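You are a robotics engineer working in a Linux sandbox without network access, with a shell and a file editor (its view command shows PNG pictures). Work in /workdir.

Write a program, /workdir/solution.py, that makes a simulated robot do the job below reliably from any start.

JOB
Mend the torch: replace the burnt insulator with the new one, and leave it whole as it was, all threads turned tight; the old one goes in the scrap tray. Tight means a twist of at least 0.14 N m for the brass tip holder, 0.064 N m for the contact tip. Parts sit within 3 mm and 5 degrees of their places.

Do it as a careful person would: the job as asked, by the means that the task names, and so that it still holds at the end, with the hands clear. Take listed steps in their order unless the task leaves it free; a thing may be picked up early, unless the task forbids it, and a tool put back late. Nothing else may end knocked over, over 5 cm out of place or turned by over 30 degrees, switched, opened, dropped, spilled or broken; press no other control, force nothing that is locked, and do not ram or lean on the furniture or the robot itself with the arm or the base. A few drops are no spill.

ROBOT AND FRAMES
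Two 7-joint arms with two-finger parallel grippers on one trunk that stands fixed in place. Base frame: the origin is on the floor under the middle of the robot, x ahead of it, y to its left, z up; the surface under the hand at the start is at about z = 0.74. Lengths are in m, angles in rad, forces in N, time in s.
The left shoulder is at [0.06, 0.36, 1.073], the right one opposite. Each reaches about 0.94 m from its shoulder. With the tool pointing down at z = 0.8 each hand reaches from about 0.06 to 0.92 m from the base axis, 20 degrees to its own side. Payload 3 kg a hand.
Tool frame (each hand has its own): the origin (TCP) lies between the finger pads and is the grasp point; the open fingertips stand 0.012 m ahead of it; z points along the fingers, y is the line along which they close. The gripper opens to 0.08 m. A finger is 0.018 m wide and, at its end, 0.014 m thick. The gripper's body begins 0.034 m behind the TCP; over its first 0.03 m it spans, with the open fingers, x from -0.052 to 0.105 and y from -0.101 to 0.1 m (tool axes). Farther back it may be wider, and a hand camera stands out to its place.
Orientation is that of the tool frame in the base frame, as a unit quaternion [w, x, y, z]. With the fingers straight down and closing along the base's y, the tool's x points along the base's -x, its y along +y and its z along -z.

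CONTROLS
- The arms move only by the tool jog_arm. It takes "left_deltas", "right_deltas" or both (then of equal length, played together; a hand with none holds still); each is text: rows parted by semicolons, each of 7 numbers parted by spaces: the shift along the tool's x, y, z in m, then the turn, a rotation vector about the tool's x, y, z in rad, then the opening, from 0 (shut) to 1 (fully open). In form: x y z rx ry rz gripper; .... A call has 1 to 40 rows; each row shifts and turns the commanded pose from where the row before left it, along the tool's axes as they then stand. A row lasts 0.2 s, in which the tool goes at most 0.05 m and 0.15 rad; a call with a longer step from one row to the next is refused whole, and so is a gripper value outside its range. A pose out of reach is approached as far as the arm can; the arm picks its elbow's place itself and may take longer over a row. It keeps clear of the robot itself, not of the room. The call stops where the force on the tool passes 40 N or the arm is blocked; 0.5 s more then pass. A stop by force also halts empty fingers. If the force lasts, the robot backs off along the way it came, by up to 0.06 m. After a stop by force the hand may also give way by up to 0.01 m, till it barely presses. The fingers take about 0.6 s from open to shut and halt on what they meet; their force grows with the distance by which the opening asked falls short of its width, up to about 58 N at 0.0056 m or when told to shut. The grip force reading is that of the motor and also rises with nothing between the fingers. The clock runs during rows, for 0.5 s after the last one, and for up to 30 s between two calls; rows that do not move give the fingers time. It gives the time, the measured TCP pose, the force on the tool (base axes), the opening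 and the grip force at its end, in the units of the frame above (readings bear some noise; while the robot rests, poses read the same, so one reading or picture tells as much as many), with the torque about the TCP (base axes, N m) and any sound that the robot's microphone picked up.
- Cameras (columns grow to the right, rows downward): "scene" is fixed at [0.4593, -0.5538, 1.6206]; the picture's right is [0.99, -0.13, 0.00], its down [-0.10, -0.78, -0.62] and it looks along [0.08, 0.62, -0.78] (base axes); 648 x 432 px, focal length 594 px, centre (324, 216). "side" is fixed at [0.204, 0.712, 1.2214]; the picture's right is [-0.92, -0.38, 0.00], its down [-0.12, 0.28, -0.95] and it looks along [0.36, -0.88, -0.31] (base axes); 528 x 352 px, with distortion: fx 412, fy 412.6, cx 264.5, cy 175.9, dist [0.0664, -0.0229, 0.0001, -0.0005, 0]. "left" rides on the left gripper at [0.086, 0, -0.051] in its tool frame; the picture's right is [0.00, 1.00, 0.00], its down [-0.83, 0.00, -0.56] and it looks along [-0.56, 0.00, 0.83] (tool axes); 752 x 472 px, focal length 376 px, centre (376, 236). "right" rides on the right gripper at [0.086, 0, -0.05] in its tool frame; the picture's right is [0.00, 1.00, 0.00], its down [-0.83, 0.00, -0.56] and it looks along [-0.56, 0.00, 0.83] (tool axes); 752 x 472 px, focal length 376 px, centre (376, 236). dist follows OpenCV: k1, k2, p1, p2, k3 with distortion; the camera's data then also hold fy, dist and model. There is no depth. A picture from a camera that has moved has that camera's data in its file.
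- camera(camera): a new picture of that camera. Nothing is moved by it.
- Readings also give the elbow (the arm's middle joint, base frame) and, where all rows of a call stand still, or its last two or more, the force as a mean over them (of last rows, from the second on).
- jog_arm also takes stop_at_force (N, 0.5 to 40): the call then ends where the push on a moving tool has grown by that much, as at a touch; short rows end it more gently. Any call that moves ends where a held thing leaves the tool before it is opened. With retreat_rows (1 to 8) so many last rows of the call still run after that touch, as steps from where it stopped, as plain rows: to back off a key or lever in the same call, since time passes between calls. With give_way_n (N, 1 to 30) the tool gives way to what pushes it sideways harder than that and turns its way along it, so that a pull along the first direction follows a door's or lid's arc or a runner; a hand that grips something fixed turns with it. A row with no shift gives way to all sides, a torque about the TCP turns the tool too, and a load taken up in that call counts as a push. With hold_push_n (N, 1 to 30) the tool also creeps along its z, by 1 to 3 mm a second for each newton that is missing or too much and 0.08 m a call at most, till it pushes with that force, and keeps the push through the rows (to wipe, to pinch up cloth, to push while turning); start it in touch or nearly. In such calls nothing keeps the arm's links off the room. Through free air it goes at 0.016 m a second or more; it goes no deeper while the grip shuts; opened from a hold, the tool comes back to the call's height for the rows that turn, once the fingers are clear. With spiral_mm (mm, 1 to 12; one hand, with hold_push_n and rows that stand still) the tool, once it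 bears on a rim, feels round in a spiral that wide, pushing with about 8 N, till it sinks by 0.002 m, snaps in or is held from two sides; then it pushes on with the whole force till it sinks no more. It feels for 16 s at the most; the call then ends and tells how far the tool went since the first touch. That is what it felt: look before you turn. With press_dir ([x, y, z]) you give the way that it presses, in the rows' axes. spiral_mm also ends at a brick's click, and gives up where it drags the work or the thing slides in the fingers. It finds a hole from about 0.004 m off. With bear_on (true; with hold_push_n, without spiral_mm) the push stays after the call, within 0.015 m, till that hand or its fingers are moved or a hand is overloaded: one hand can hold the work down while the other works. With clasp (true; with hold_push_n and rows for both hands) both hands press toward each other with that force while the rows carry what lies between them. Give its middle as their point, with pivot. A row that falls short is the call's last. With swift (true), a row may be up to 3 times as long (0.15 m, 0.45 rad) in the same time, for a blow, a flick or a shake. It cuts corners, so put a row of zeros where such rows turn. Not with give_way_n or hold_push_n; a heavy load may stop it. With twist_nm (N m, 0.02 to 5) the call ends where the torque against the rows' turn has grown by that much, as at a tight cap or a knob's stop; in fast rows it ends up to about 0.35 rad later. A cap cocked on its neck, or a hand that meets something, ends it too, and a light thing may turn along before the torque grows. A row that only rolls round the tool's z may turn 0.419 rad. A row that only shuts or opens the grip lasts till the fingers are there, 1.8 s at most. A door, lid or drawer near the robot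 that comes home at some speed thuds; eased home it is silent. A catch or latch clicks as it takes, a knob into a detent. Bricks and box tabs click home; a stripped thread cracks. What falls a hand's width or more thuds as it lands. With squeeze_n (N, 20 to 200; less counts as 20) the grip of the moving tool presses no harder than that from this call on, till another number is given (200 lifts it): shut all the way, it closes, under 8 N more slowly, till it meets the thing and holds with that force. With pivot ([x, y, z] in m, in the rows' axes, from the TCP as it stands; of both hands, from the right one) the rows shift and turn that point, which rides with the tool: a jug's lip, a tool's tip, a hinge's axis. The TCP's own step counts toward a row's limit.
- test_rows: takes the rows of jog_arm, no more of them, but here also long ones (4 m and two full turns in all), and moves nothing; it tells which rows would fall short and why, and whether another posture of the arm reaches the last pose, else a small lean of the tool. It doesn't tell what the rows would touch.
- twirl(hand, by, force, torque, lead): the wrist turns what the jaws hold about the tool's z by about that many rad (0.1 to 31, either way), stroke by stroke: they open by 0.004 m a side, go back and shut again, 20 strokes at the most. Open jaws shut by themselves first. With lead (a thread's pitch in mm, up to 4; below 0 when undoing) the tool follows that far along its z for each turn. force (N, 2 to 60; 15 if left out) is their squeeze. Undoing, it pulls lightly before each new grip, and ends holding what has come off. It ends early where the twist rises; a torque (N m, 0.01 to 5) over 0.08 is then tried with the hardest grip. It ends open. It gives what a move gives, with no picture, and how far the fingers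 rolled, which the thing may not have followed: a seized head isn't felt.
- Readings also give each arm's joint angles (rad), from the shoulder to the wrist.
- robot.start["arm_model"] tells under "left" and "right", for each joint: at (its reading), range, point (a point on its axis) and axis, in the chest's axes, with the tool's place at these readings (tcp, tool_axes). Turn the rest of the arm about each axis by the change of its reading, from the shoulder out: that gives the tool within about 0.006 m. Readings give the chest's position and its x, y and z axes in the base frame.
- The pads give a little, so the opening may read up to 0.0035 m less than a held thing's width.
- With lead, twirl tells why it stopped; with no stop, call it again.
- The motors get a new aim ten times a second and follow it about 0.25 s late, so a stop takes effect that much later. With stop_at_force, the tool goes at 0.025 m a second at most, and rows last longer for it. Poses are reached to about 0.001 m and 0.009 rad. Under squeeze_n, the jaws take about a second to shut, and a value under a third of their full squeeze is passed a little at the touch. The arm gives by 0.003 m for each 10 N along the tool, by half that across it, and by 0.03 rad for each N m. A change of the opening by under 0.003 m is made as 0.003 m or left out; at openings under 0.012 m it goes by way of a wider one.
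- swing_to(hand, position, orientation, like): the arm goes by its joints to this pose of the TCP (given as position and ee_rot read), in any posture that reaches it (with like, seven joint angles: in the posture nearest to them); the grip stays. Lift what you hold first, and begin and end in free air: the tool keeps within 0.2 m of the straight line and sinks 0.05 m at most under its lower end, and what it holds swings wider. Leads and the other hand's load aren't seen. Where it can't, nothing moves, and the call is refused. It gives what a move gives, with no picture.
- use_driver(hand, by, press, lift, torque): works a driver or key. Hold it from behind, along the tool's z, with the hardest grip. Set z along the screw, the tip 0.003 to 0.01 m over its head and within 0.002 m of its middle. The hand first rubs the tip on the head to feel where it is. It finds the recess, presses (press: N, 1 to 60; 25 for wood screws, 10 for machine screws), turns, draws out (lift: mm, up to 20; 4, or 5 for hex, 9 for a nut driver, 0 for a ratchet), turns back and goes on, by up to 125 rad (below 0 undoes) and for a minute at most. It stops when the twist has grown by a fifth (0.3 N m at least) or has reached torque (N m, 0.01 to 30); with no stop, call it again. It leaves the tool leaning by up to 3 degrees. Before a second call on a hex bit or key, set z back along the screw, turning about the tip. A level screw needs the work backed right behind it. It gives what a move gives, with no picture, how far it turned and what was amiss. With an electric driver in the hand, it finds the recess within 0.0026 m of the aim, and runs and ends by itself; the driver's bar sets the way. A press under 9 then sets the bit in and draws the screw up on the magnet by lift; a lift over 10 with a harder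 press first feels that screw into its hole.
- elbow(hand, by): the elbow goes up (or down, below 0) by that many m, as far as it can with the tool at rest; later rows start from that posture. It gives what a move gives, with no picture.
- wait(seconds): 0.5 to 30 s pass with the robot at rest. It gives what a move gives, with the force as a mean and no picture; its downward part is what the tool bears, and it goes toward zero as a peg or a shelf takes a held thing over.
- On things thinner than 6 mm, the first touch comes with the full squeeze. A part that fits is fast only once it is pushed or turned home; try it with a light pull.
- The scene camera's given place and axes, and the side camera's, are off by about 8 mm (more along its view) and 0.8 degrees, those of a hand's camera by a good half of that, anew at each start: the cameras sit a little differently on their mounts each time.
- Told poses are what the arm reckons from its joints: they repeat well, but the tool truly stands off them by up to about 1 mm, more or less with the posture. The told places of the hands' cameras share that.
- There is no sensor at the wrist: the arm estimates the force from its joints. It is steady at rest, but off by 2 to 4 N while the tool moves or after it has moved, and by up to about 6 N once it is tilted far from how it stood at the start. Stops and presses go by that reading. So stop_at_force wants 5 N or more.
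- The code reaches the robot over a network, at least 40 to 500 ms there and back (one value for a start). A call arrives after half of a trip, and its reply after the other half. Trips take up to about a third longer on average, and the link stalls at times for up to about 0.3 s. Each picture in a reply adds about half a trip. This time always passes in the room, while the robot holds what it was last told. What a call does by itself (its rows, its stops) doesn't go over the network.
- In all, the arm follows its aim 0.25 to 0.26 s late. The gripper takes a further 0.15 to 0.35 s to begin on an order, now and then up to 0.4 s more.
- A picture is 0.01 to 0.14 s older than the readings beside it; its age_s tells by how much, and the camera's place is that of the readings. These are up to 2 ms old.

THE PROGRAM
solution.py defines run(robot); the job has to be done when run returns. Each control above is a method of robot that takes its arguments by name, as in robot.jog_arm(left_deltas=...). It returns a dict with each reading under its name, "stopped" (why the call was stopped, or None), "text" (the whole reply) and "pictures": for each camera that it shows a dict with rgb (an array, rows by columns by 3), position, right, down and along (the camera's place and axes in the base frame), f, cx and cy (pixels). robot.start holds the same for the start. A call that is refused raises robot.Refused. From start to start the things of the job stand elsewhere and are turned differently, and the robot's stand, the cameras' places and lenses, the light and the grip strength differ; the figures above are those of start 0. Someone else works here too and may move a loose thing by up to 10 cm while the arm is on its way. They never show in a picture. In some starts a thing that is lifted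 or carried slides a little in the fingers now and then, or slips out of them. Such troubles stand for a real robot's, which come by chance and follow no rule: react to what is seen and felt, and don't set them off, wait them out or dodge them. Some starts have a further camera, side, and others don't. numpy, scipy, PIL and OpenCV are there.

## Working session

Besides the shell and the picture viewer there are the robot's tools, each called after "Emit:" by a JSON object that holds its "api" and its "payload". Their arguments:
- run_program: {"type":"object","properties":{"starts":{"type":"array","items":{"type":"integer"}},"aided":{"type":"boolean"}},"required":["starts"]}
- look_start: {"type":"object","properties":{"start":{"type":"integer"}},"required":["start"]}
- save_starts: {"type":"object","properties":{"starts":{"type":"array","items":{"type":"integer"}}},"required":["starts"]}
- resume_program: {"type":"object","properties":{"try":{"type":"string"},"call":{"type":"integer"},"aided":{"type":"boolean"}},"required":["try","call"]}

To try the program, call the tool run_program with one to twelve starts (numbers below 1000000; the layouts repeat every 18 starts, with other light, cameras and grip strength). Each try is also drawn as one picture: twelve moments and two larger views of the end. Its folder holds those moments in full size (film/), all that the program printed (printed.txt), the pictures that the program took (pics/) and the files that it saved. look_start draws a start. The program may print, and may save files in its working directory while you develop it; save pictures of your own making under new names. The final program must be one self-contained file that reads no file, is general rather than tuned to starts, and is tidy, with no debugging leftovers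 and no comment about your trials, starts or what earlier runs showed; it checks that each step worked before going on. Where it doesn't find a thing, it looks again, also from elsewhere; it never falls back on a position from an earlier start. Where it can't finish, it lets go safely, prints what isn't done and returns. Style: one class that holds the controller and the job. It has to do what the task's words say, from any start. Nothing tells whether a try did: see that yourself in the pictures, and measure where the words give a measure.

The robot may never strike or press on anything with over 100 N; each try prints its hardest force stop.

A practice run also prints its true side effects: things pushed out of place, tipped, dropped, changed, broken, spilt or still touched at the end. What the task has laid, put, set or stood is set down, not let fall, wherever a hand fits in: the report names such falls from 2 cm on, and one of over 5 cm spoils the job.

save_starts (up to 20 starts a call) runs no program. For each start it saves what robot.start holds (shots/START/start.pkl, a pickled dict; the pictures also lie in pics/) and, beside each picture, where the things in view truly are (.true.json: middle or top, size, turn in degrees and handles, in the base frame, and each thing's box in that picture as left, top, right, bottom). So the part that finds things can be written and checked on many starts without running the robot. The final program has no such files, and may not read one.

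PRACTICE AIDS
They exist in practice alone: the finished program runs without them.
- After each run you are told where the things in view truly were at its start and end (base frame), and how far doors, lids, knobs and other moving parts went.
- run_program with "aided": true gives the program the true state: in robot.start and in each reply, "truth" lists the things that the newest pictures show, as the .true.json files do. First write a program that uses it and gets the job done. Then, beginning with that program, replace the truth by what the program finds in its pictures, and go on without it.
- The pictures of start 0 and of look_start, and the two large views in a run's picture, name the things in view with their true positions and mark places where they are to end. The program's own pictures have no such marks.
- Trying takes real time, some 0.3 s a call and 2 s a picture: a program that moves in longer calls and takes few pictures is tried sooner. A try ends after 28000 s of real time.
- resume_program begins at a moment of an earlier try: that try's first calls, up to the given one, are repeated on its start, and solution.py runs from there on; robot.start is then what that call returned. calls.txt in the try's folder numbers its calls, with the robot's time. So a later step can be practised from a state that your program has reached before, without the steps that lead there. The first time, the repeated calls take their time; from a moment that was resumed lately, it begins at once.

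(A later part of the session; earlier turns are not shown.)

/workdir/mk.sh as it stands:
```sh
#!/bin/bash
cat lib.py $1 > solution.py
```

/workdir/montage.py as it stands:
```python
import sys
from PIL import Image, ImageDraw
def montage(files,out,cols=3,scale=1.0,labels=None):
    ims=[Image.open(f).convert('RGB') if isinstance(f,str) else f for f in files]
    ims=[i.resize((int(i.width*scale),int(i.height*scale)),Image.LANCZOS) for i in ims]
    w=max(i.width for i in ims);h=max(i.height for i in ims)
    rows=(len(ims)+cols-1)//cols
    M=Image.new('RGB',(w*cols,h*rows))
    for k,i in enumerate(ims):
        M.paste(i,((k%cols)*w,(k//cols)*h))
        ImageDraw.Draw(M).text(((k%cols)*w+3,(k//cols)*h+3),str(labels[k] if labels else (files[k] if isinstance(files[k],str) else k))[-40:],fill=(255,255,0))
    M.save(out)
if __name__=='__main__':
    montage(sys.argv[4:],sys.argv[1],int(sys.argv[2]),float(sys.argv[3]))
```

```bash
cd /workdir; d=$(ls -d runs/* | tail -1); cut -c1-160 $d/printed.txt; ls $d/pics
```

```text
a t 2.8 p [0.5899, -0.1002, 1.0014] rv [0.    0.002 0.   ] F [-1.3, -0.1, 2.3] M [0.1, -0.04, -0.01] gap 0.08 0.0 j7 0.497 stop None ["right joints allow a turn
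[0, 0, 0] t 4.4 p [0.5899, -0.1001, 0.9999] rv [0.    0.002 0.   ] F [-0.6, -0.3, 2.7] M [0.12, -0.06, -0.05] gap 0.08 0.0 j7 0.497 stop None ["right joints all
[0.0003, 0, 0] t 5.2 p [0.5899, -0.1001, 1.0] rv [0.    0.002 0.   ] F [-0.6, -0.3, 2.8] M [0.12, -0.06, -0.06] gap 0.08 0.1 j7 0.497 stop None ["right joints a
[0.0003, 0, 0] t 6.1 p [0.5899, -0.1001, 1.0] rv [0.    0.002 0.   ] F [-0.5, -0.3, 2.9] M [0.13, -0.05, -0.06] gap 0.08 0.1 j7 0.497 stop None ["right joints a
[0.0003, 0, 0] t 6.9 p [0.5889, -0.1, 0.9999] rv [0.    0.002 0.   ] F [0.2, -1.6, 2.9] M [0.24, 0.02, -0.04] gap 0.08 0.0 j7 0.499 stop None ["right joints all
[0.0003, 0, 0] t 7.7 p [0.5888, -0.1001, 0.9999] rv [0.    0.002 0.   ] F [0.1, -1.5, 2.9] M [0.24, -0.01, -0.04] gap 0.08 0.0 j7 0.499 stop None ["right joints
[0.0003, 0, 0] t 8.6 p [0.5888, -0.1001, 0.9999] rv [0.    0.002 0.   ] F [0.1, -1.5, 3.1] M [0.23, 0.02, -0.03] gap 0.08 0.0 j7 0.499 stop None ["right joints 
[-0.0003, 0, 0] t 9.4 p [0.5888, -0.1001, 0.9999] rv [0.    0.002 0.   ] F [0.1, -1.5, 3.1] M [0.23, 0.01, -0.05] gap 0.08 0.3 j7 0.499 stop None ["right joints
[-0.0003, 0, 0] t 10.2 p [0.5888, -0.1001, 0.9999] rv [0.    0.002 0.   ] F [0.0, -1.4, 3.0] M [0.23, -0.01, -0.04] gap 0.08 0.0 j7 0.499 stop None ["right join
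[-0.0003, 0, 0] t 11.1 p [0.5888, -0.1001, 0.9999] rv [0.    0.002 0.   ] F [0.1, -1.4, 3.0] M [0.22, 0.01, -0.03] gap 0.08 0.1 j7 0.499 stop None ["right joint
[-0.0003, 0, 0] t 11.9 p [0.59, -0.1003, 1.0002] rv [0.    0.002 0.   ] F [0.3, -0.9, 2.2] M [0.19, 0.05, 0.03] gap 0.08 0.0 j7 0.497 stop None ["right joints a
[-0.0003, 0, 0] t 12.8 p [0.5899, -0.1003, 1.0002] rv [0.    0.002 0.   ] F [0.2, -0.9, 2.3] M [0.2, 0.05, 0.05] gap 0.08 0.0 j7 0.497 stop None ["right joints 
[-0.0003, 0, 0] t 13.6 p [0.5899, -0.1003, 1.0002] rv [0.    0.002 0.   ] F [0.2, -1.0, 2.4] M [0.2, 0.04, 0.04] gap 0.08 0.1 j7 0.497 stop None ["right joints 
[-0.0003, 0, 0] t 14.5 p [0.5909, -0.1002, 1.0001] rv [0.    0.002 0.   ] F [0.5, -1.2, 1.5] M [0.25, 0.01, -0.03] gap 0.08 0.0 j7 0.497 stop None ["right joint
[0, 0.0005, 0] t 15.3 p [0.5909, -0.0993, 1.0] rv [0.    0.002 0.   ] F [-0.3, -0.8, 1.9] M [0.21, -0.05, -0.05] gap 0.08 0.0 j7 0.499 stop None ["right joints 
[0, 0.0005, 0] t 16.1 p [0.5909, -0.0994, 1.0] rv [0.    0.002 0.   ] F [-0.3, -0.6, 2.0] M [0.2, -0.05, -0.06] gap 0.08 0.0 j7 0.499 stop None ["right joints a
[0, 0.0005, 0] t 16.9 p [0.5909, -0.0984, 0.9999] rv [0.    0.002 0.   ] F [-0.3, -0.5, 2.4] M [0.17, -0.02, -0.04] gap 0.08 0.0 j7 0.501 stop None ["right join
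[0, -0.0005, 0] t 17.7 p [0.591, -0.0995, 0.9998] rv [0.    0.002 0.   ] F [-1.1, -0.2, 2.2] M [0.22, -0.06, -0.1] gap 0.08 0.0 j7 0.499 stop None ["right joint
[0, -0.0005, 0] t 18.6 p [0.5909, -0.0994, 0.9999] rv [0.    0.002 0.   ] F [-1.0, -0.2, 2.2] M [0.21, -0.04, -0.09] gap 0.08 0.1 j7 0.499 stop None ["right joi
[0, -0.0005, 0] t 19.4 p [0.591, -0.1002, 1.0001] rv [0.    0.002 0.   ] F [-0.9, 0.0, 1.7] M [0.29, -0.04, -0.12] gap 0.08 0.0 j7 0.497 stop None ["right joint
[0, -0.0005, 0] t 20.2 p [0.591, -0.1001, 1.0002] rv [0.    0.002 0.   ] F [-0.8, 0.0, 1.6] M [0.28, -0.07, -0.13] gap 0.08 0.0 j7 0.497 stop None ["right joint
[0, 0, 0.01] t 21.0 p [0.5907, -0.1001, 0.9901] rv [-0.002  0.002  0.   ] F [-0.9, 0.2, 1.5] M [0.12, -0.06, 0.0] gap 0.08 0.1 j7 0.501 stop None ["right joints
[0, 0, 0.01] t 21.8 p [0.5911, -0.0999, 0.9805] rv [0.    0.002 0.   ] F [0.3, 0.2, 1.8] M [0.07, 0.0, 0.05] gap 0.08 0.0 j7 0.504 stop None ["right joints allo
[0, 0, -0.01] t 22.7 p [0.5908, -0.1007, 0.9898] rv [-0.002  0.002  0.   ] F [0.4, 0.1, 2.1] M [0.04, 0.11, 0.01] gap 0.08 0.0 j7 0.501 stop None ["right joints
[0, 0, -0.01] t 23.5 p [0.5904, -0.1006, 1.0004] rv [0.    0.002 0.   ] F [0.3, 0.4, 1.3] M [0.09, 0.02, -0.04] gap 0.08 0.1 j7 0.496 stop None ["right joints a
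wait t 26.1 p [0.5904, -0.1005, 1.0004] rv [0.    0.002 0.   ] F [0.1, 0.4, 1.5] M [0.07, -0.01, -0.02] gap 0.08 0.1 j7 0.497 stop None []
conv t 26.9 p [0.5904, -0.1005, 1.0004] rv [0.    0.002 0.   ] F [0.1, 0.4, 1.5] M [0.06, -0.02, -0.02] gap 0.08 0.0 j7 0.497 stop None ["right joints allow a t
conv t 27.8 p [0.5895, -0.0992, 0.9994] rv [-0.002 -0.008  0.   ] F [-0.2, -0.3, 1.0] M [0.17, -0.03, -0.06] gap 0.08 0.1 j7 0.504 stop None ["right joints allo
conv t 28.6 p [0.5904, -0.1009, 1.0001] rv [0.    0.002 0.   ] F [-0.6, 0.5, 0.8] M [0.07, -0.02, -0.01] gap 0.08 0.1 j7 0.496 stop None ["right joints allow a 
conv t 29.4 p [0.5896, -0.0994, 1.0001] rv [0.    0.002 0.   ] F [-0.6, 0.4, 1.5] M [0.13, 0.01, -0.02] gap 0.08 0.1 j7 0.499 stop None ["right joints allow a t
conv t 30.2 p [0.5904, -0.0994, 1.0004] rv [0.    0.002 0.   ] F [-0.6, -0.1, 0.4] M [0.1, -0.02, -0.02] gap 0.08 0.1 j7 0.499 stop None ["right joints allow a 
conv t 31.1 p [0.5899, -0.1008, 0.999] rv [0.    0.002 0.   ] F [0.1, 0.3, 1.4] M [0.12, 0.02, -0.06] gap 0.08 0.0 j7 0.497 stop None ["right joints allow a tur
sw t 37.2 p [0.5901, 0.05, 0.9503] rv [-0.7768 -0.7791 -1.4226] F [1.8, 0.9, 1.0] M [0.03, 0.24, 0.3] gap 0.08 0.1 j7 -2.253 stop None []
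l t 38.4 p [0.5898, 0.0003, 0.9298] rv [-0.7823 -0.7754 -1.4312] F [2.1, 2.3, 2.2] M [0.0, 0.28, 0.03] gap 0.08 0.2 j7 -2.257 stop None ["left joints allow a tu
[{'name': 'new insulator', 'centre': [0.57, -0.001, 0.75], 'size': [0.027, 0.027, 0.02], 'yaw': 67.0, 'tilt': 0, 'foot_top_z': [0.74, 0.76]}, {'name': 'steel no
000_left.json
000_left.png
000_right.json
000_right.png
000_scene.json
000_scene.png
000_side.json
000_side.png
041_left.json
041_left.png
044_left.json
044_left.png
```

```bash
cd /workdir; python3 montage.py tmp/a.png 2 1.2 runs/004_start0/pics/04*left.png; cat runs/003_start0/pics/0{03,13,15,17,19,22,24}_right.json; echo; cut -c1-70 runs/003_start0/printed.txt | grep '^a'
```

```text
{"position": [0.5128, -0.0001, 1.1516], "right": [-0.0, 1.0, -0.0032], "down": [0.8284, 0.0018, 0.56], "along": [0.56, -0.0026, -0.8284], "f": 375.8, "cx": 376.0, "cy": 236.0, "age_s": 0.03}{"position": [0.5028, -0.1003, 1.0531], "right": [-0.0005, 1.0, 0.0016], "down": [0.8277, -0.0005, 0.5612], "along": [0.5612, 0.0015, -0.8277], "f": 375.8, "cx": 376.0, "cy": 236.0, "age_s": 0.047}{"position": [0.5034, -0.0987, 1.0124], "right": [0.0019, 1.0, -0.0066], "down": [0.8301, 0.0021, 0.5576], "along": [0.5576, -0.0065, -0.8301], "f": 375.8, "cx": 376.0, "cy": 236.0, "age_s": 0.029}{"position": [0.4337, -0.1007, 1.011], "right": [0.0027, 1.0, 0.0028], "down": [0.8285, -0.0038, 0.56], "along": [0.56, 0.0008, -0.8285], "f": 375.8, "cx": 376.0, "cy": 236.0, "age_s": 0.017}{"position": [0.434, -0.0995, 0.9121], "right": [0.001, 1.0, -0.001], "down": [0.8268, -0.0002, 0.5624], "along": [0.5624, -0.0014, -0.8268], "f": 375.8, "cx": 376.0, "cy": 236.0, "age_s": 0.019}{"position": [0.4336, -0.2513, 0.9118], "right": [0.0016, 1.0, 0.0007], "down": [0.8264, -0.0017, 0.563], "along": [0.563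, -0.0003, -0.8264], "f": 375.8, "cx": 376.0, "cy": 236.0, "age_s": 0.031}{"position": [0.4836, -0.2505, 0.8506], "right": [0.0016, 1.0, -0.003], "down": [0.8313, 0.0004, 0.556], "along": [0.556, -0.0034, -0.8313], "f": 375.8, "cx": 376.0, "cy": 236.0, "age_s": 0.033}
a t 3.7 p [0.5991, -0.0004, 1.1001] rv [-0.004  0.004  0.   ] F [0.6, 
a t 5.4 p [0.7204, 0.0003, 1.05] rv [ 0.004  -0.3053  0.    ] F [0.5, 
a t 7.7 p [0.7207, 0.0998, 1.0511] rv [ 0.002  -0.2991 -0.002 ] F [0.5
a t 9.5 p [0.7204, -0.1004, 1.0499] rv [-0.002 -0.301  0.004] F [0.5, 
a t 11.2 p [0.5894, -0.1, 1.0008] rv [ 0.002 -0.006  0.   ] F [-0.3, 1
a t 13.2 p [0.5895, -0.099, 0.9603] rv [-0.006  0.006 -0.002] F [-0.1,
a t 14.4 p [0.5204, -0.1008, 0.9586] rv [ 0.004  0.002 -0.002] F [0.8,
a t 15.8 p [0.5201, -0.0991, 0.861] rv [ 0.    -0.002  0.   ] F [1.1, 
a t 17.4 p [0.5202, -0.2507, 0.8608] rv [ 0.004 -0.002  0.002] F [-0.5
a t 18.6 p [0.5697, -0.2502, 0.7988] rv [-0.004  0.008  0.   ] F [-0.5
a t 20.0 p [0.5697, -0.3492, 0.8001] rv [ 0.    -0.006  0.004] F [0.5,
a t 21.4 p [0.4998, -0.3004, 0.7902] rv [-0.002  0.    -0.008] F [0.3,
a t 23.4 p [0.5711, -0.3, 1.0006] rv [0.002 0.    0.002] F [0.3, -0.2,
a t 25.7 p [0.5699, -0.0002, 1.0001] rv [-0.004 -0.002  0.   ] F [-0.2
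a t 27.2 p [0.5698, 0.0004, 0.9003] rv [0.002 0.002 0.002] F [-1.7, 1.
a t 28.6 p [0.5711, -0.0001, 1.0] rv [0.002 0.002 0.002] F [0.7, 0.1, 
```

View /workdir/tmp/a.png

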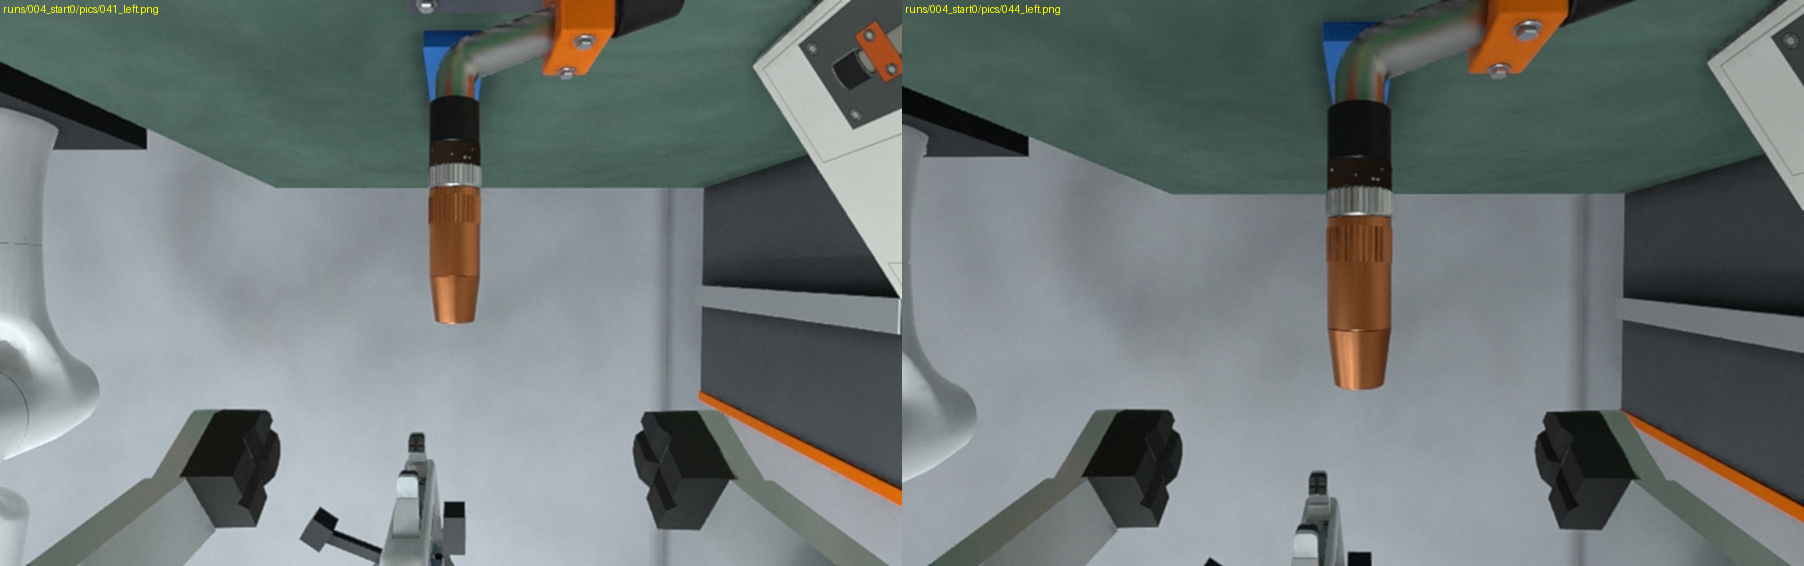

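```bash
cd /workdir; cat > lib.py <<'E'
import numpy as np, cv2, time
from scipy.spatial.transform import Rotation as Rot
from PIL import Image
np.set_printoptions(suppress=True,precision=4,linewidth=200)
DOWN=np.array([[-1.,0,0],[0,1,0],[0,0,-1]])
def Rz(a): return Rot.from_rotvec([0,0,a]).as_matrix()
def Ry(a): return Rot.from_rotvec([0,a,0]).as_matrix()
def Rx(a): return Rot.from_rotvec([a,0,0]).as_matrix()
def quat(R): return [float(v) for v in np.roll(Rot.from_matrix(R).as_quat(),1)]
class Base:
    def __init__(s,robot):
        s.robot=robot; s.r=robot.start; s.grip={'left':1.0,'right':1.0}
        for h in s.grip: s.grip[h]=min(1,s.r[h+'_finger_gap']/0.08) if s.r[h+'_grip_force']<5 else 0
        s.cmd={h:s.pose(h) for h in s.grip}
    def pose(s,h='right'):
        q=s.r[h+'_ee_rot']
        return np.array(s.r[h+'_position']),Rot.from_quat([q[1],q[2],q[3],q[0]]).as_matrix()
    def sync(s,h='right'): s.cmd[h]=s.pose(h)
    def show(s,tag='',h='right'):
        r=s.r
        extra=[l for l in r['text'].split('\n') if not l.startswith(('left_','right_','chest','time','right joints','left joints','stops so')) and l!=r['stopped']]
        p,R=s.pose(h)
        print(tag,'t',r['time'],'p',r[h+'_position'],'rv',np.round(Rot.from_matrix(R@DOWN.T).as_rotvec(),3),'F',r[h+'_wrist_force'],'M',r[h+'_moment'],'gap',r[h+'_finger_gap'],r[h+'_grip_force'],r['stopped'] or '',extra or '',flush=True)
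    def jog(s,rows,h='right',**k):
        t=';'.join(' '.join('%.6f'%v for v in row) for row in rows)
        s.r=s.robot.jog_arm(**{h+'_deltas':t},**k); s.grip[h]=rows[-1][6]
        p,R=s.cmd[h]
        for row in rows:
            p=p+R@np.array(row[:3]); R=R@Rot.from_rotvec(row[3:6]).as_matrix()
        s.cmd[h]=(p,R)
        if s.r['stopped'] or 'hold_push_n' in k or 'give_way_n' in k: s.sync(h)
        return s.r
    def move(s,p,R=None,h='right',g=None,step=0.04,rstep=0.12,tail=0,**k):
        p0,R0=s.cmd[h]; p=np.array(p,float)
        if R is None: R=R0
        if g is None: g=s.grip[h]
        rv=Rot.from_matrix(R0.T@R).as_rotvec()
        n=int(max(1,np.ceil(np.linalg.norm(p-p0)/step),np.ceil(np.linalg.norm(rv)/rstep)))
        rows=[];Rc=R0
        for i in range(n):
            rows.append([*(Rc.T@(p-p0)/n),*(rv/n),g]); Rc=Rc@Rot.from_rotvec(rv/n).as_matrix()
        rows+=[[0]*6+[g]]*tail
        for i in range(0,len(rows),40):
            s.jog(rows[i:i+40],h,**k)
            if s.r['stopped']: break
        return s.r
    def up(s,dz,h='right',**k):
        return s.move(s.cmd[h][0]+[0,0,dz],h=h,**k)
    def setgrip(s,g,h='right',**k):
        return s.jog([[0]*6+[g]],h,**k)
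    def twirl(s,h='right',**k):
        s.r=s.robot.twirl(hand=h,**k); s.sync(h); s.grip[h]=s.r[h+'_finger_gap']/0.08 if s.r[h+'_grip_force']<3 else 0
        s.show('twirl %s'%k); return s.r
    def cam(s,c='right'):
        s.c=s.robot.camera(camera=c); return s.c['pictures'][c]
    def truth(s,*names):
        for t in (s.c if hasattr(s,'c') else s.r).get('truth',[]):
            if not names or any(n in t['name'] for n in names): print('    T',t['name'],t.get('centre'),t['size'],'yaw',t['yaw'],'tilt',t.get('tilt'),t.get('foot_top_z'))
E
cat > e3.py <<'E'
def run(robot):
    b=Base(robot)
    X,Y=0.59,-0.1
    R=Rz(-np.pi/2)@Ry(-1.0)@DOWN
    b.r=robot.swing_to(hand='left',position=[X,Y+0.15,0.94],orientation=quat(R)); b.sync('left')
    b.move([X,Y,0.97],DOWN,g=0.5,tail=1); b.show('a')
    b.move([X,Y,0.906],step=0.015,tail=1); b.show('a'); b.cam();b.cam('left')
    b.setgrip(0,squeeze_n=30); b.show('grip'); b.cam()
    for i in range(8):
        b.up(0.001,tail=2); b.show('pull')
    b.cam('left'); b.truth('nozzle')
    for i in range(6):
        b.up(0.003,tail=2); b.show('pull')
    b.cam('left'); b.truth('nozzle')
E
./mk.sh e3.py
```

```text
(no output)
```

Emit:
{"api": "run_program", "payload": {"starts": [0], "aided": true}}

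```text
start 0: the program ran to its end; ended at 28 s after 23 calls; force stops 0; side effects: torch nozzle is still touched; picture: runs/005_start0/film.png
truly, at the start (base frame, m): new insulator middle [0.57, -0.001, 0.75], turned 67.0 degrees; steel nozzle ring middle [0.59, -0.1, 0.861], turned -90.0 degrees; contact tip middle [0.59, -0.1, 0.917], turned -90.0 degrees; gas nozzle middle [0.59, -0.1, 0.902], turned -90.0 degrees; burnt insulator middle [0.59, -0.1, 0.855], turned -90.0 degrees; torch scrap top [0.467, 0.049, 0.744], turned 2.0 degrees
truly, at the end (base frame, m): new insulator middle [0.57, -0.001, 0.75], turned 67.0 degrees; steel nozzle ring middle [0.59, -0.1, 0.861], turned -90.0 degrees; gas diffuser middle [0.59, -0.1, 0.874], turned -90.0 degrees; brass tip holder middle [0.59, -0.1, 0.895], turned -90.0 degrees; gas nozzle middle [0.59, -0.1, 0.928], turned -90.0 degrees; burnt insulator middle [0.59, -0.1, 0.855], turned -90.0 degrees; torch scrap top [0.467, 0.049, 0.744], turned 2.0 degrees; scrap tray middle [0.467, 0.049, 0.755], turned 2.0 degrees; leaflet middle [0.888, -0.007, 0.873], turned -80.0 degrees
a t 6.6 p [0.5903, -0.0997, 0.9693] rv [-0.002  0.004  0.   ] F [-0.2, -0.4, 0.9] M [0.14, 0.12, -0.03] gap 0.04 0.0  
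a t 8.4 p [0.5903, -0.1007, 0.9062] rv [-0.002  0.002  0.   ] F [0.0, -0.1, 0.9] M [0.03, 0.1, 0.03] gap 0.04 0.0  
grip t 10.6 p [0.5906, -0.1, 0.9065] rv [0.    0.002 0.002] F [0.0, 0.1, 1.3] M [0.27, 0.05, -0.03] gap 0.0269 29.4  
pull t 12.0 p [0.5906, -0.1, 0.9065] rv [0.    0.002 0.002] F [0.1, 0.0, 1.2] M [0.26, 0.04, -0.02] gap 0.0269 29.6  
pull t 13.2 p [0.5906, -0.1, 0.9065] rv [0.    0.002 0.002] F [0.1, 0.1, -1.6] M [0.27, 0.02, -0.04] gap 0.0269 29.3  
pull t 14.4 p [0.5906, -0.1, 0.9065] rv [0.    0.002 0.002] F [0.1, 0.2, -4.6] M [0.26, 0.03, -0.05] gap 0.0269 29.4  
pull t 15.7 p [0.5906, -0.1, 0.9065] rv [0.    0.002 0.002] F [0.1, 0.3, -7.6] M [0.25, 0.03, -0.05] gap 0.0269 29.5  
pull t 16.9 p [0.5902, -0.1, 0.9081] rv [0.    0.002 0.002] F [-0.1, 0.4, -8.0] M [0.18, 0.06, -0.04] gap 0.0269 28.5  
pull t 18.1 p [0.5904, -0.1, 0.9092] rv [0.    0.002 0.002] F [0.0, 1.4, -7.3] M [0.07, 0.1, -0.09] gap 0.0269 29.1  
pull t 19.3 p [0.5903, -0.0999, 0.9104] rv [0.    0.002 0.002] F [-0.3, 1.2, -7.4] M [0.07, 0.04, -0.09] gap 0.0269 28.6  
pull t 20.6 p [0.5903, -0.0999, 0.9116] rv [0.    0.002 0.002] F [-0.1, 0.7, -7.0] M [0.1, 0.15, -0.05] gap 0.0269 29.2  
    T steel nozzle ring [0.59, -0.1, 0.861] [0.028, 0.028, 0.011] yaw -90.0 tilt 0 [0.856, 0.867]
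    T gas nozzle [0.59, -0.1, 0.907] [0.027, 0.027, 0.069] yaw -90.0 tilt 0 [0.872, 0.941]
pull t 22.0 p [0.5909, -0.0999, 0.9175] rv [0.    0.    0.002] F [0.6, -0.2, 0.6] M [-0.04, -0.08, -0.09] gap 0.0269 29.6  
pull t 23.2 p [0.5899, -0.1, 0.9189] rv [-0.002  0.002  0.002] F [0.4, 1.0, -2.5] M [0.05, 0.14, -0.05] gap 0.0269 28.6  
pull t 24.5 p [0.59, -0.1, 0.9232] rv [0.    0.    0.002] F [1.2, 0.6, 1.3] M [0.03, 0.11, -0.03] gap 0.0269 28.8  ['heard: pop']
pull t 25.7 p [0.5901, -0.0999, 0.926] rv [-0.002  0.002  0.002] F [0.0, 0.4, 0.2] M [-0.04, 0.03, -0.08] gap 0.0269 29.1  
pull t 27.0 p [0.5901, -0.0999, 0.9294] rv [-0.002  0.002  0.002] F [0.0, -0.5, -0.3] M [0.19, 0.03, -0.16] gap 0.0269 30.0  
pull t 28.2 p [0.5901, -0.1, 0.9321] rv [-0.002  0.002  0.002] F [0.3, -0.3, -0.1] M [0.17, 0.1, -0.06] gap 0.0269 29.1  
    T steel nozzle ring [0.59, -0.1, 0.861] [0.028, 0.028, 0.011] yaw -90.0 tilt 0 [0.856, 0.867]
    T gas nozzle [0.59, -0.1, 0.928] [0.027, 0.027, 0.069] yaw -90.0 tilt 0 [0.893, 0.962]
```

```bash
cd /workdir; cat > last.sh <<'E'
#!/bin/bash
# montage of the program's pictures of the last run:  last.sh cols scale [skip]
d=$(ls -d runs/* | tail -1); echo $d
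python3 montage.py tmp/a.png ${1:-3} ${2:-0.8} $(ls $d/pics/*.png | grep -v '/000_' | tail -n +${3:-1})
E
chmod +x last.sh; ./last.sh; d=$(ls -d runs/* | tail -1); head -c 1500 $d/printed.txt
```

```text
runs/005_start0
a t 6.6 p [0.5903, -0.0997, 0.9693] rv [-0.002  0.004  0.   ] F [-0.2, -0.4, 0.9] M [0.14, 0.12, -0.03] gap 0.04 0.0  
a t 8.4 p [0.5903, -0.1007, 0.9062] rv [-0.002  0.002  0.   ] F [0.0, -0.1, 0.9] M [0.03, 0.1, 0.03] gap 0.04 0.0  
grip t 10.6 p [0.5906, -0.1, 0.9065] rv [0.    0.002 0.002] F [0.0, 0.1, 1.3] M [0.27, 0.05, -0.03] gap 0.0269 29.4  
pull t 12.0 p [0.5906, -0.1, 0.9065] rv [0.    0.002 0.002] F [0.1, 0.0, 1.2] M [0.26, 0.04, -0.02] gap 0.0269 29.6  
pull t 13.2 p [0.5906, -0.1, 0.9065] rv [0.    0.002 0.002] F [0.1, 0.1, -1.6] M [0.27, 0.02, -0.04] gap 0.0269 29.3  
pull t 14.4 p [0.5906, -0.1, 0.9065] rv [0.    0.002 0.002] F [0.1, 0.2, -4.6] M [0.26, 0.03, -0.05] gap 0.0269 29.4  
pull t 15.7 p [0.5906, -0.1, 0.9065] rv [0.    0.002 0.002] F [0.1, 0.3, -7.6] M [0.25, 0.03, -0.05] gap 0.0269 29.5  
pull t 16.9 p [0.5902, -0.1, 0.9081] rv [0.    0.002 0.002] F [-0.1, 0.4, -8.0] M [0.18, 0.06, -0.04] gap 0.0269 28.5  
pull t 18.1 p [0.5904, -0.1, 0.9092] rv [0.    0.002 0.002] F [0.0, 1.4, -7.3] M [0.07, 0.1, -0.09] gap 0.0269 29.1  
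pull t 19.3 p [0.5903, -0.0999, 0.9104] rv [0.    0.002 0.002] F [-0.3, 1.2, -7.4] M [0.07, 0.04, -0.09] gap 0.0269 28.6  
pull t 20.6 p [0.5903, -0.0999, 0.9116] rv [0.    0.002 0.002] F [-0.1, 0.7, -7.0] M [0.1, 0.15, -0.05] gap 0.0269 29.2  
    T steel nozzle ring [0.59, -0.1, 0.861] [0.028, 0.028, 0.011] yaw -90.0 tilt 0 [0.856, 0.867]
    T gas nozzle [0.59, -0.1, 0.907] [0.027, 0.027, 0.069] yaw -90.0 tilt 0 [0.872, 0.941]
```

View /workdir/tmp/a.png

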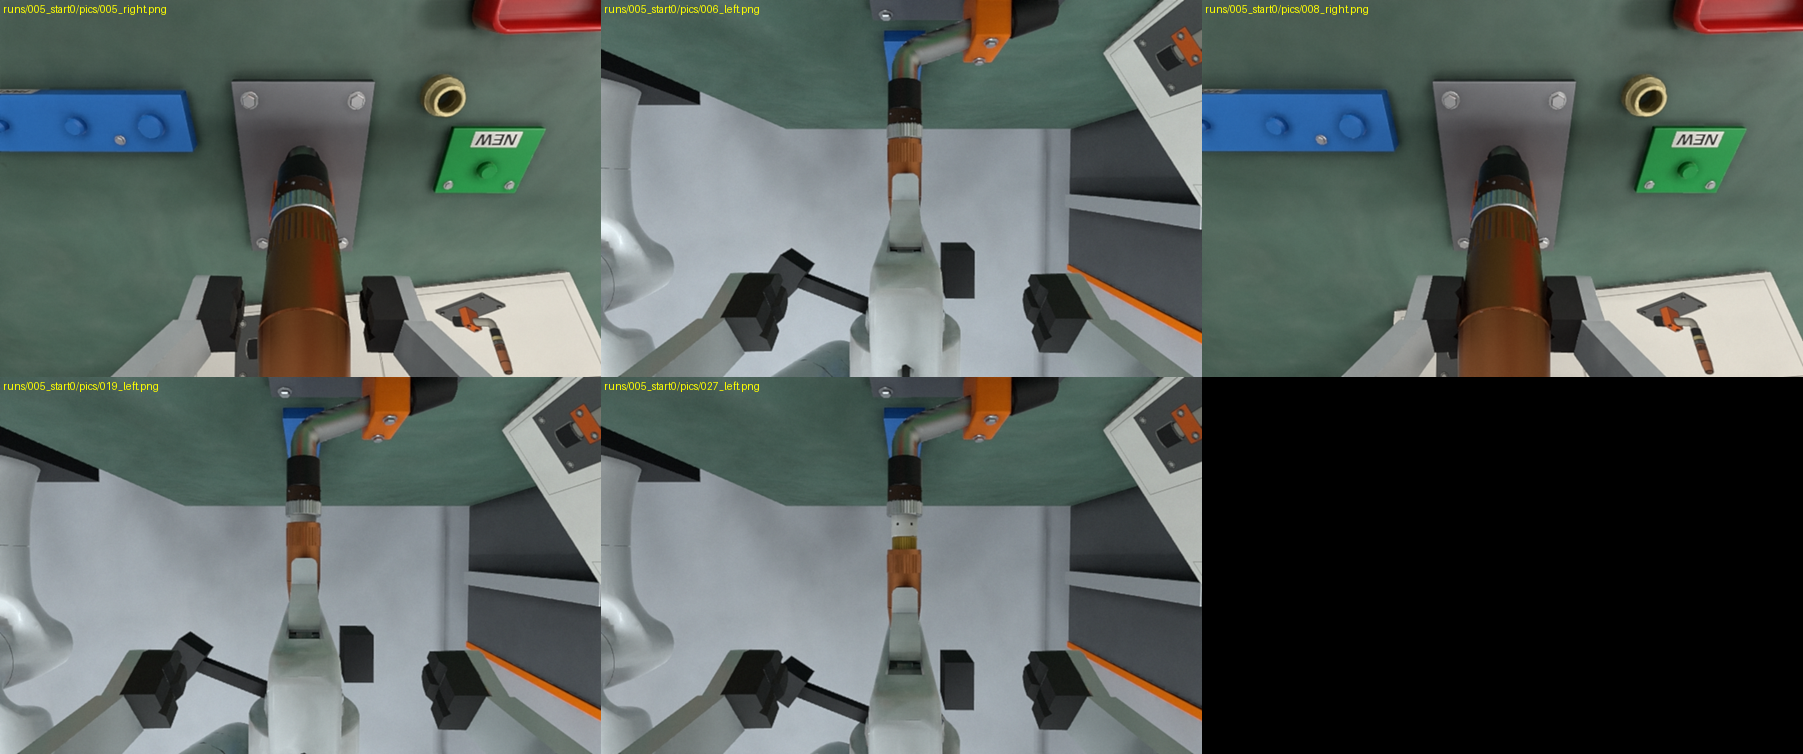

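```bash
cd /workdir; cat > e4.py <<'E'
def run(robot):
    b=Base(robot)
    X,Y=0.59,-0.1
    b.move([0.45,0.35,1.2],h='left')
    for (x,y,z,yaws) in [(X,Y,0.975,(-1.0,0,1.57,3.14)),(X,Y-0.175,0.975,(3.14,1.57,0)),(X,Y-0.2,0.86,(0.3,1.57,2.8)),(X,Y-0.26,0.80,(2.8,1.57,0.3)),(X,Y-0.13,0.80,(1.57,))]:
        for a in yaws:
            b.move([x,y,z],Rz(a)@DOWN,tail=1); b.show('v'); b.cam()
    b.move([X,Y-0.13,1.0])
    R=Rz(-np.pi/2)@Ry(-1.0)@DOWN
    b.move([0.45,-0.15,1.0],DOWN,g=0.4)
    b.r=robot.swing_to(hand='left',position=[0.45,0.05,1.09],orientation=quat(R)); b.sync('left')
    for a in (0,0.785,1.57,3.14):
        b.move([0.45,-0.15,1.0],Rz(a)@DOWN,tail=1); b.show('h'); b.cam('left'); 
    b.move([0.45,-0.15,1.0],Rz(1.57)@DOWN,g=1,tail=3); b.show('h'); b.cam('left'); 
E
./mk.sh e4.py
```

```text
(no output)
```

Emit:
{"api": "run_program", "payload": {"starts": [0]}}

```text
start 0: the program ran to its end; ended at 66 s after 42 calls; force stops 0; side effects: none; picture: runs/006_start0/film.png
truly, at the start (base frame, m): new insulator middle [0.57, -0.001, 0.75], turned 67.0 degrees; steel nozzle ring middle [0.59, -0.1, 0.861], turned -90.0 degrees; contact tip middle [0.59, -0.1, 0.917], turned -90.0 degrees; gas nozzle middle [0.59, -0.1, 0.902], turned -90.0 degrees; burnt insulator middle [0.59, -0.1, 0.855], turned -90.0 degrees; torch scrap top [0.467, 0.049, 0.744], turned 2.0 degrees
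truly, at the end (base frame, m): new insulator middle [0.57, -0.001, 0.75], turned 67.0 degrees; steel nozzle ring middle [0.59, -0.1, 0.861], turned -90.0 degrees; contact tip middle [0.59, -0.1, 0.917], turned -90.0 degrees; gas nozzle middle [0.59, -0.1, 0.902], turned -90.0 degrees; burnt insulator middle [0.59, -0.1, 0.855], turned -90.0 degrees; torch scrap top [0.467, 0.049, 0.744], turned 2.0 degrees; scrap tray middle [0.467, 0.049, 0.755], turned 2.0 degrees
v t 4.3 p [0.5899, -0.0995, 0.9746] rv [-0.002 -0.002 -1.002] F [0.0, -0.6, 2.3] M [0.12, -0.03, -0.06] gap 0.08 0.0  
v t 7.1 p [0.5902, -0.1004, 0.9748] rv [ 0.002 -0.002  0.   ] F [0.2, -0.4, 2.0] M [0.23, 0.16, 0.06] gap 0.08 0.1  
v t 10.9 p [0.5903, -0.1001, 0.9746] rv [0.002 0.002 1.571] F [-0.8, 0.1, 1.7] M [0.03, 0.0, -0.07] gap 0.08 0.0  
v t 14.7 p [0.5903, -0.1001, 0.9754] rv [-0.    -0.    -3.136] F [0.0, -0.1, 1.9] M [0.13, 0.09, -0.06] gap 0.08 0.1  
v t 16.8 p [0.5902, -0.2753, 0.9746] rv [-0.    -0.    -3.138] F [-0.2, -0.2, 1.6] M [0.15, 0.04, -0.02] gap 0.08 0.1  
v t 20.5 p [0.5904, -0.2756, 0.9746] rv [0.004 0.002 1.574] F [0.3, 0.3, 2.8] M [0.15, 0.09, -0.06] gap 0.08 0.0  
v t 24.4 p [0.5904, -0.2756, 0.9743] rv [ 0.002 -0.002 -0.002] F [-0.3, 0.4, 0.7] M [0.15, 0.08, -0.01] gap 0.08 0.1  
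v t 26.0 p [0.59, -0.2998, 0.8599] rv [-0.004 -0.002  0.301] F [0.3, -0.1, 0.8] M [0.13, 0.07, 0.07] gap 0.08 0.0  
v t 29.2 p [0.59, -0.3002, 0.8601] rv [-0.004 -0.002  1.571] F [0.1, -0.9, 0.8] M [0.19, 0.06, 0.02] gap 0.08 0.0  
v t 32.4 p [0.5907, -0.3004, 0.86] rv [ 0.    -0.003  2.8  ] F [-0.3, -0.9, 2.0] M [0.28, 0.05, -0.08] gap 0.08 0.0  
v t 34.0 p [0.5904, -0.3604, 0.7994] rv [ 0.    -0.003  2.798] F [0.7, 0.4, 1.2] M [0.16, 0.24, -0.07] gap 0.08 0.0  
v t 37.2 p [0.5906, -0.3603, 0.7993] rv [-0.002  0.002  1.571] F [-0.6, -1.1, 1.5] M [0.18, 0.03, 0.08] gap 0.08 0.1  
v t 40.4 p [0.5906, -0.36, 0.7999] rv [-0.002 -0.002  0.301] F [0.6, -0.5, 1.1] M [0.21, 0.06, 0.01] gap 0.08 0.1  
v t 43.5 p [0.5909, -0.2298, 0.8004] rv [0.002 0.002 1.574] F [0.8, 0.2, 0.5] M [0.1, 0.11, -0.15] gap 0.08 0.1  
h t 53.3 p [0.4504, -0.1499, 0.9994] rv [0.002 0.    0.   ] F [-0.3, -0.5, 0.1] M [0.21, -0.01, 0.01] gap 0.032 0.0  
h t 55.6 p [0.4506, -0.1496, 0.9994] rv [0.004 0.002 0.786] F [-0.1, -0.3, 1.6] M [0.09, 0.06, -0.07] gap 0.032 0.0  
h t 58.0 p [0.4508, -0.1496, 0.9996] rv [0.002 0.002 1.574] F [0.6, 0.2, 1.1] M [0.05, 0.04, -0.01] gap 0.032 0.0  
h t 61.9 p [0.4507, -0.15, 0.9996] rv [ 0.003  0.003 -3.14 ] F [0.8, -1.0, 1.3] M [0.21, 0.18, 0.05] gap 0.032 0.1  
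h t 66.1 p [0.4508, -0.1496, 0.9997] rv [0.002 0.    1.571] F [0.6, 0.4, 1.1] M [0.25, 0.04, -0.12] gap 0.0798 0.0
```

```bash
cd /workdir; d=$(ls -d runs/* | tail -1); ls $d/pics/*png; python3 montage.py tmp/a.png 4 0.62 $(ls $d/pics/*right.png | grep -v /000_); python3 montage.py tmp/b.png 3 0.85 $(ls $d/pics/*left.png | grep -v /000_)
```

```text
runs/006_start0/pics/000_left.png
runs/006_start0/pics/000_right.png
runs/006_start0/pics/000_scene.png
runs/006_start0/pics/000_side.png
runs/006_start0/pics/003_right.png
runs/006_start0/pics/006_right.png
runs/006_start0/pics/008_right.png
runs/006_start0/pics/011_right.png
runs/006_start0/pics/013_right.png
runs/006_start0/pics/016_right.png
runs/006_start0/pics/018_right.png
runs/006_start0/pics/021_right.png
runs/006_start0/pics/023_right.png
runs/006_start0/pics/026_right.png
runs/006_start0/pics/028_right.png
runs/006_start0/pics/030_right.png
runs/006_start0/pics/033_right.png
runs/006_start0/pics/035_right.png
runs/006_start0/pics/041_left.png
runs/006_start0/pics/044_left.png
runs/006_start0/pics/046_left.png
runs/006_start0/pics/049_left.png
runs/006_start0/pics/051_left.png
```

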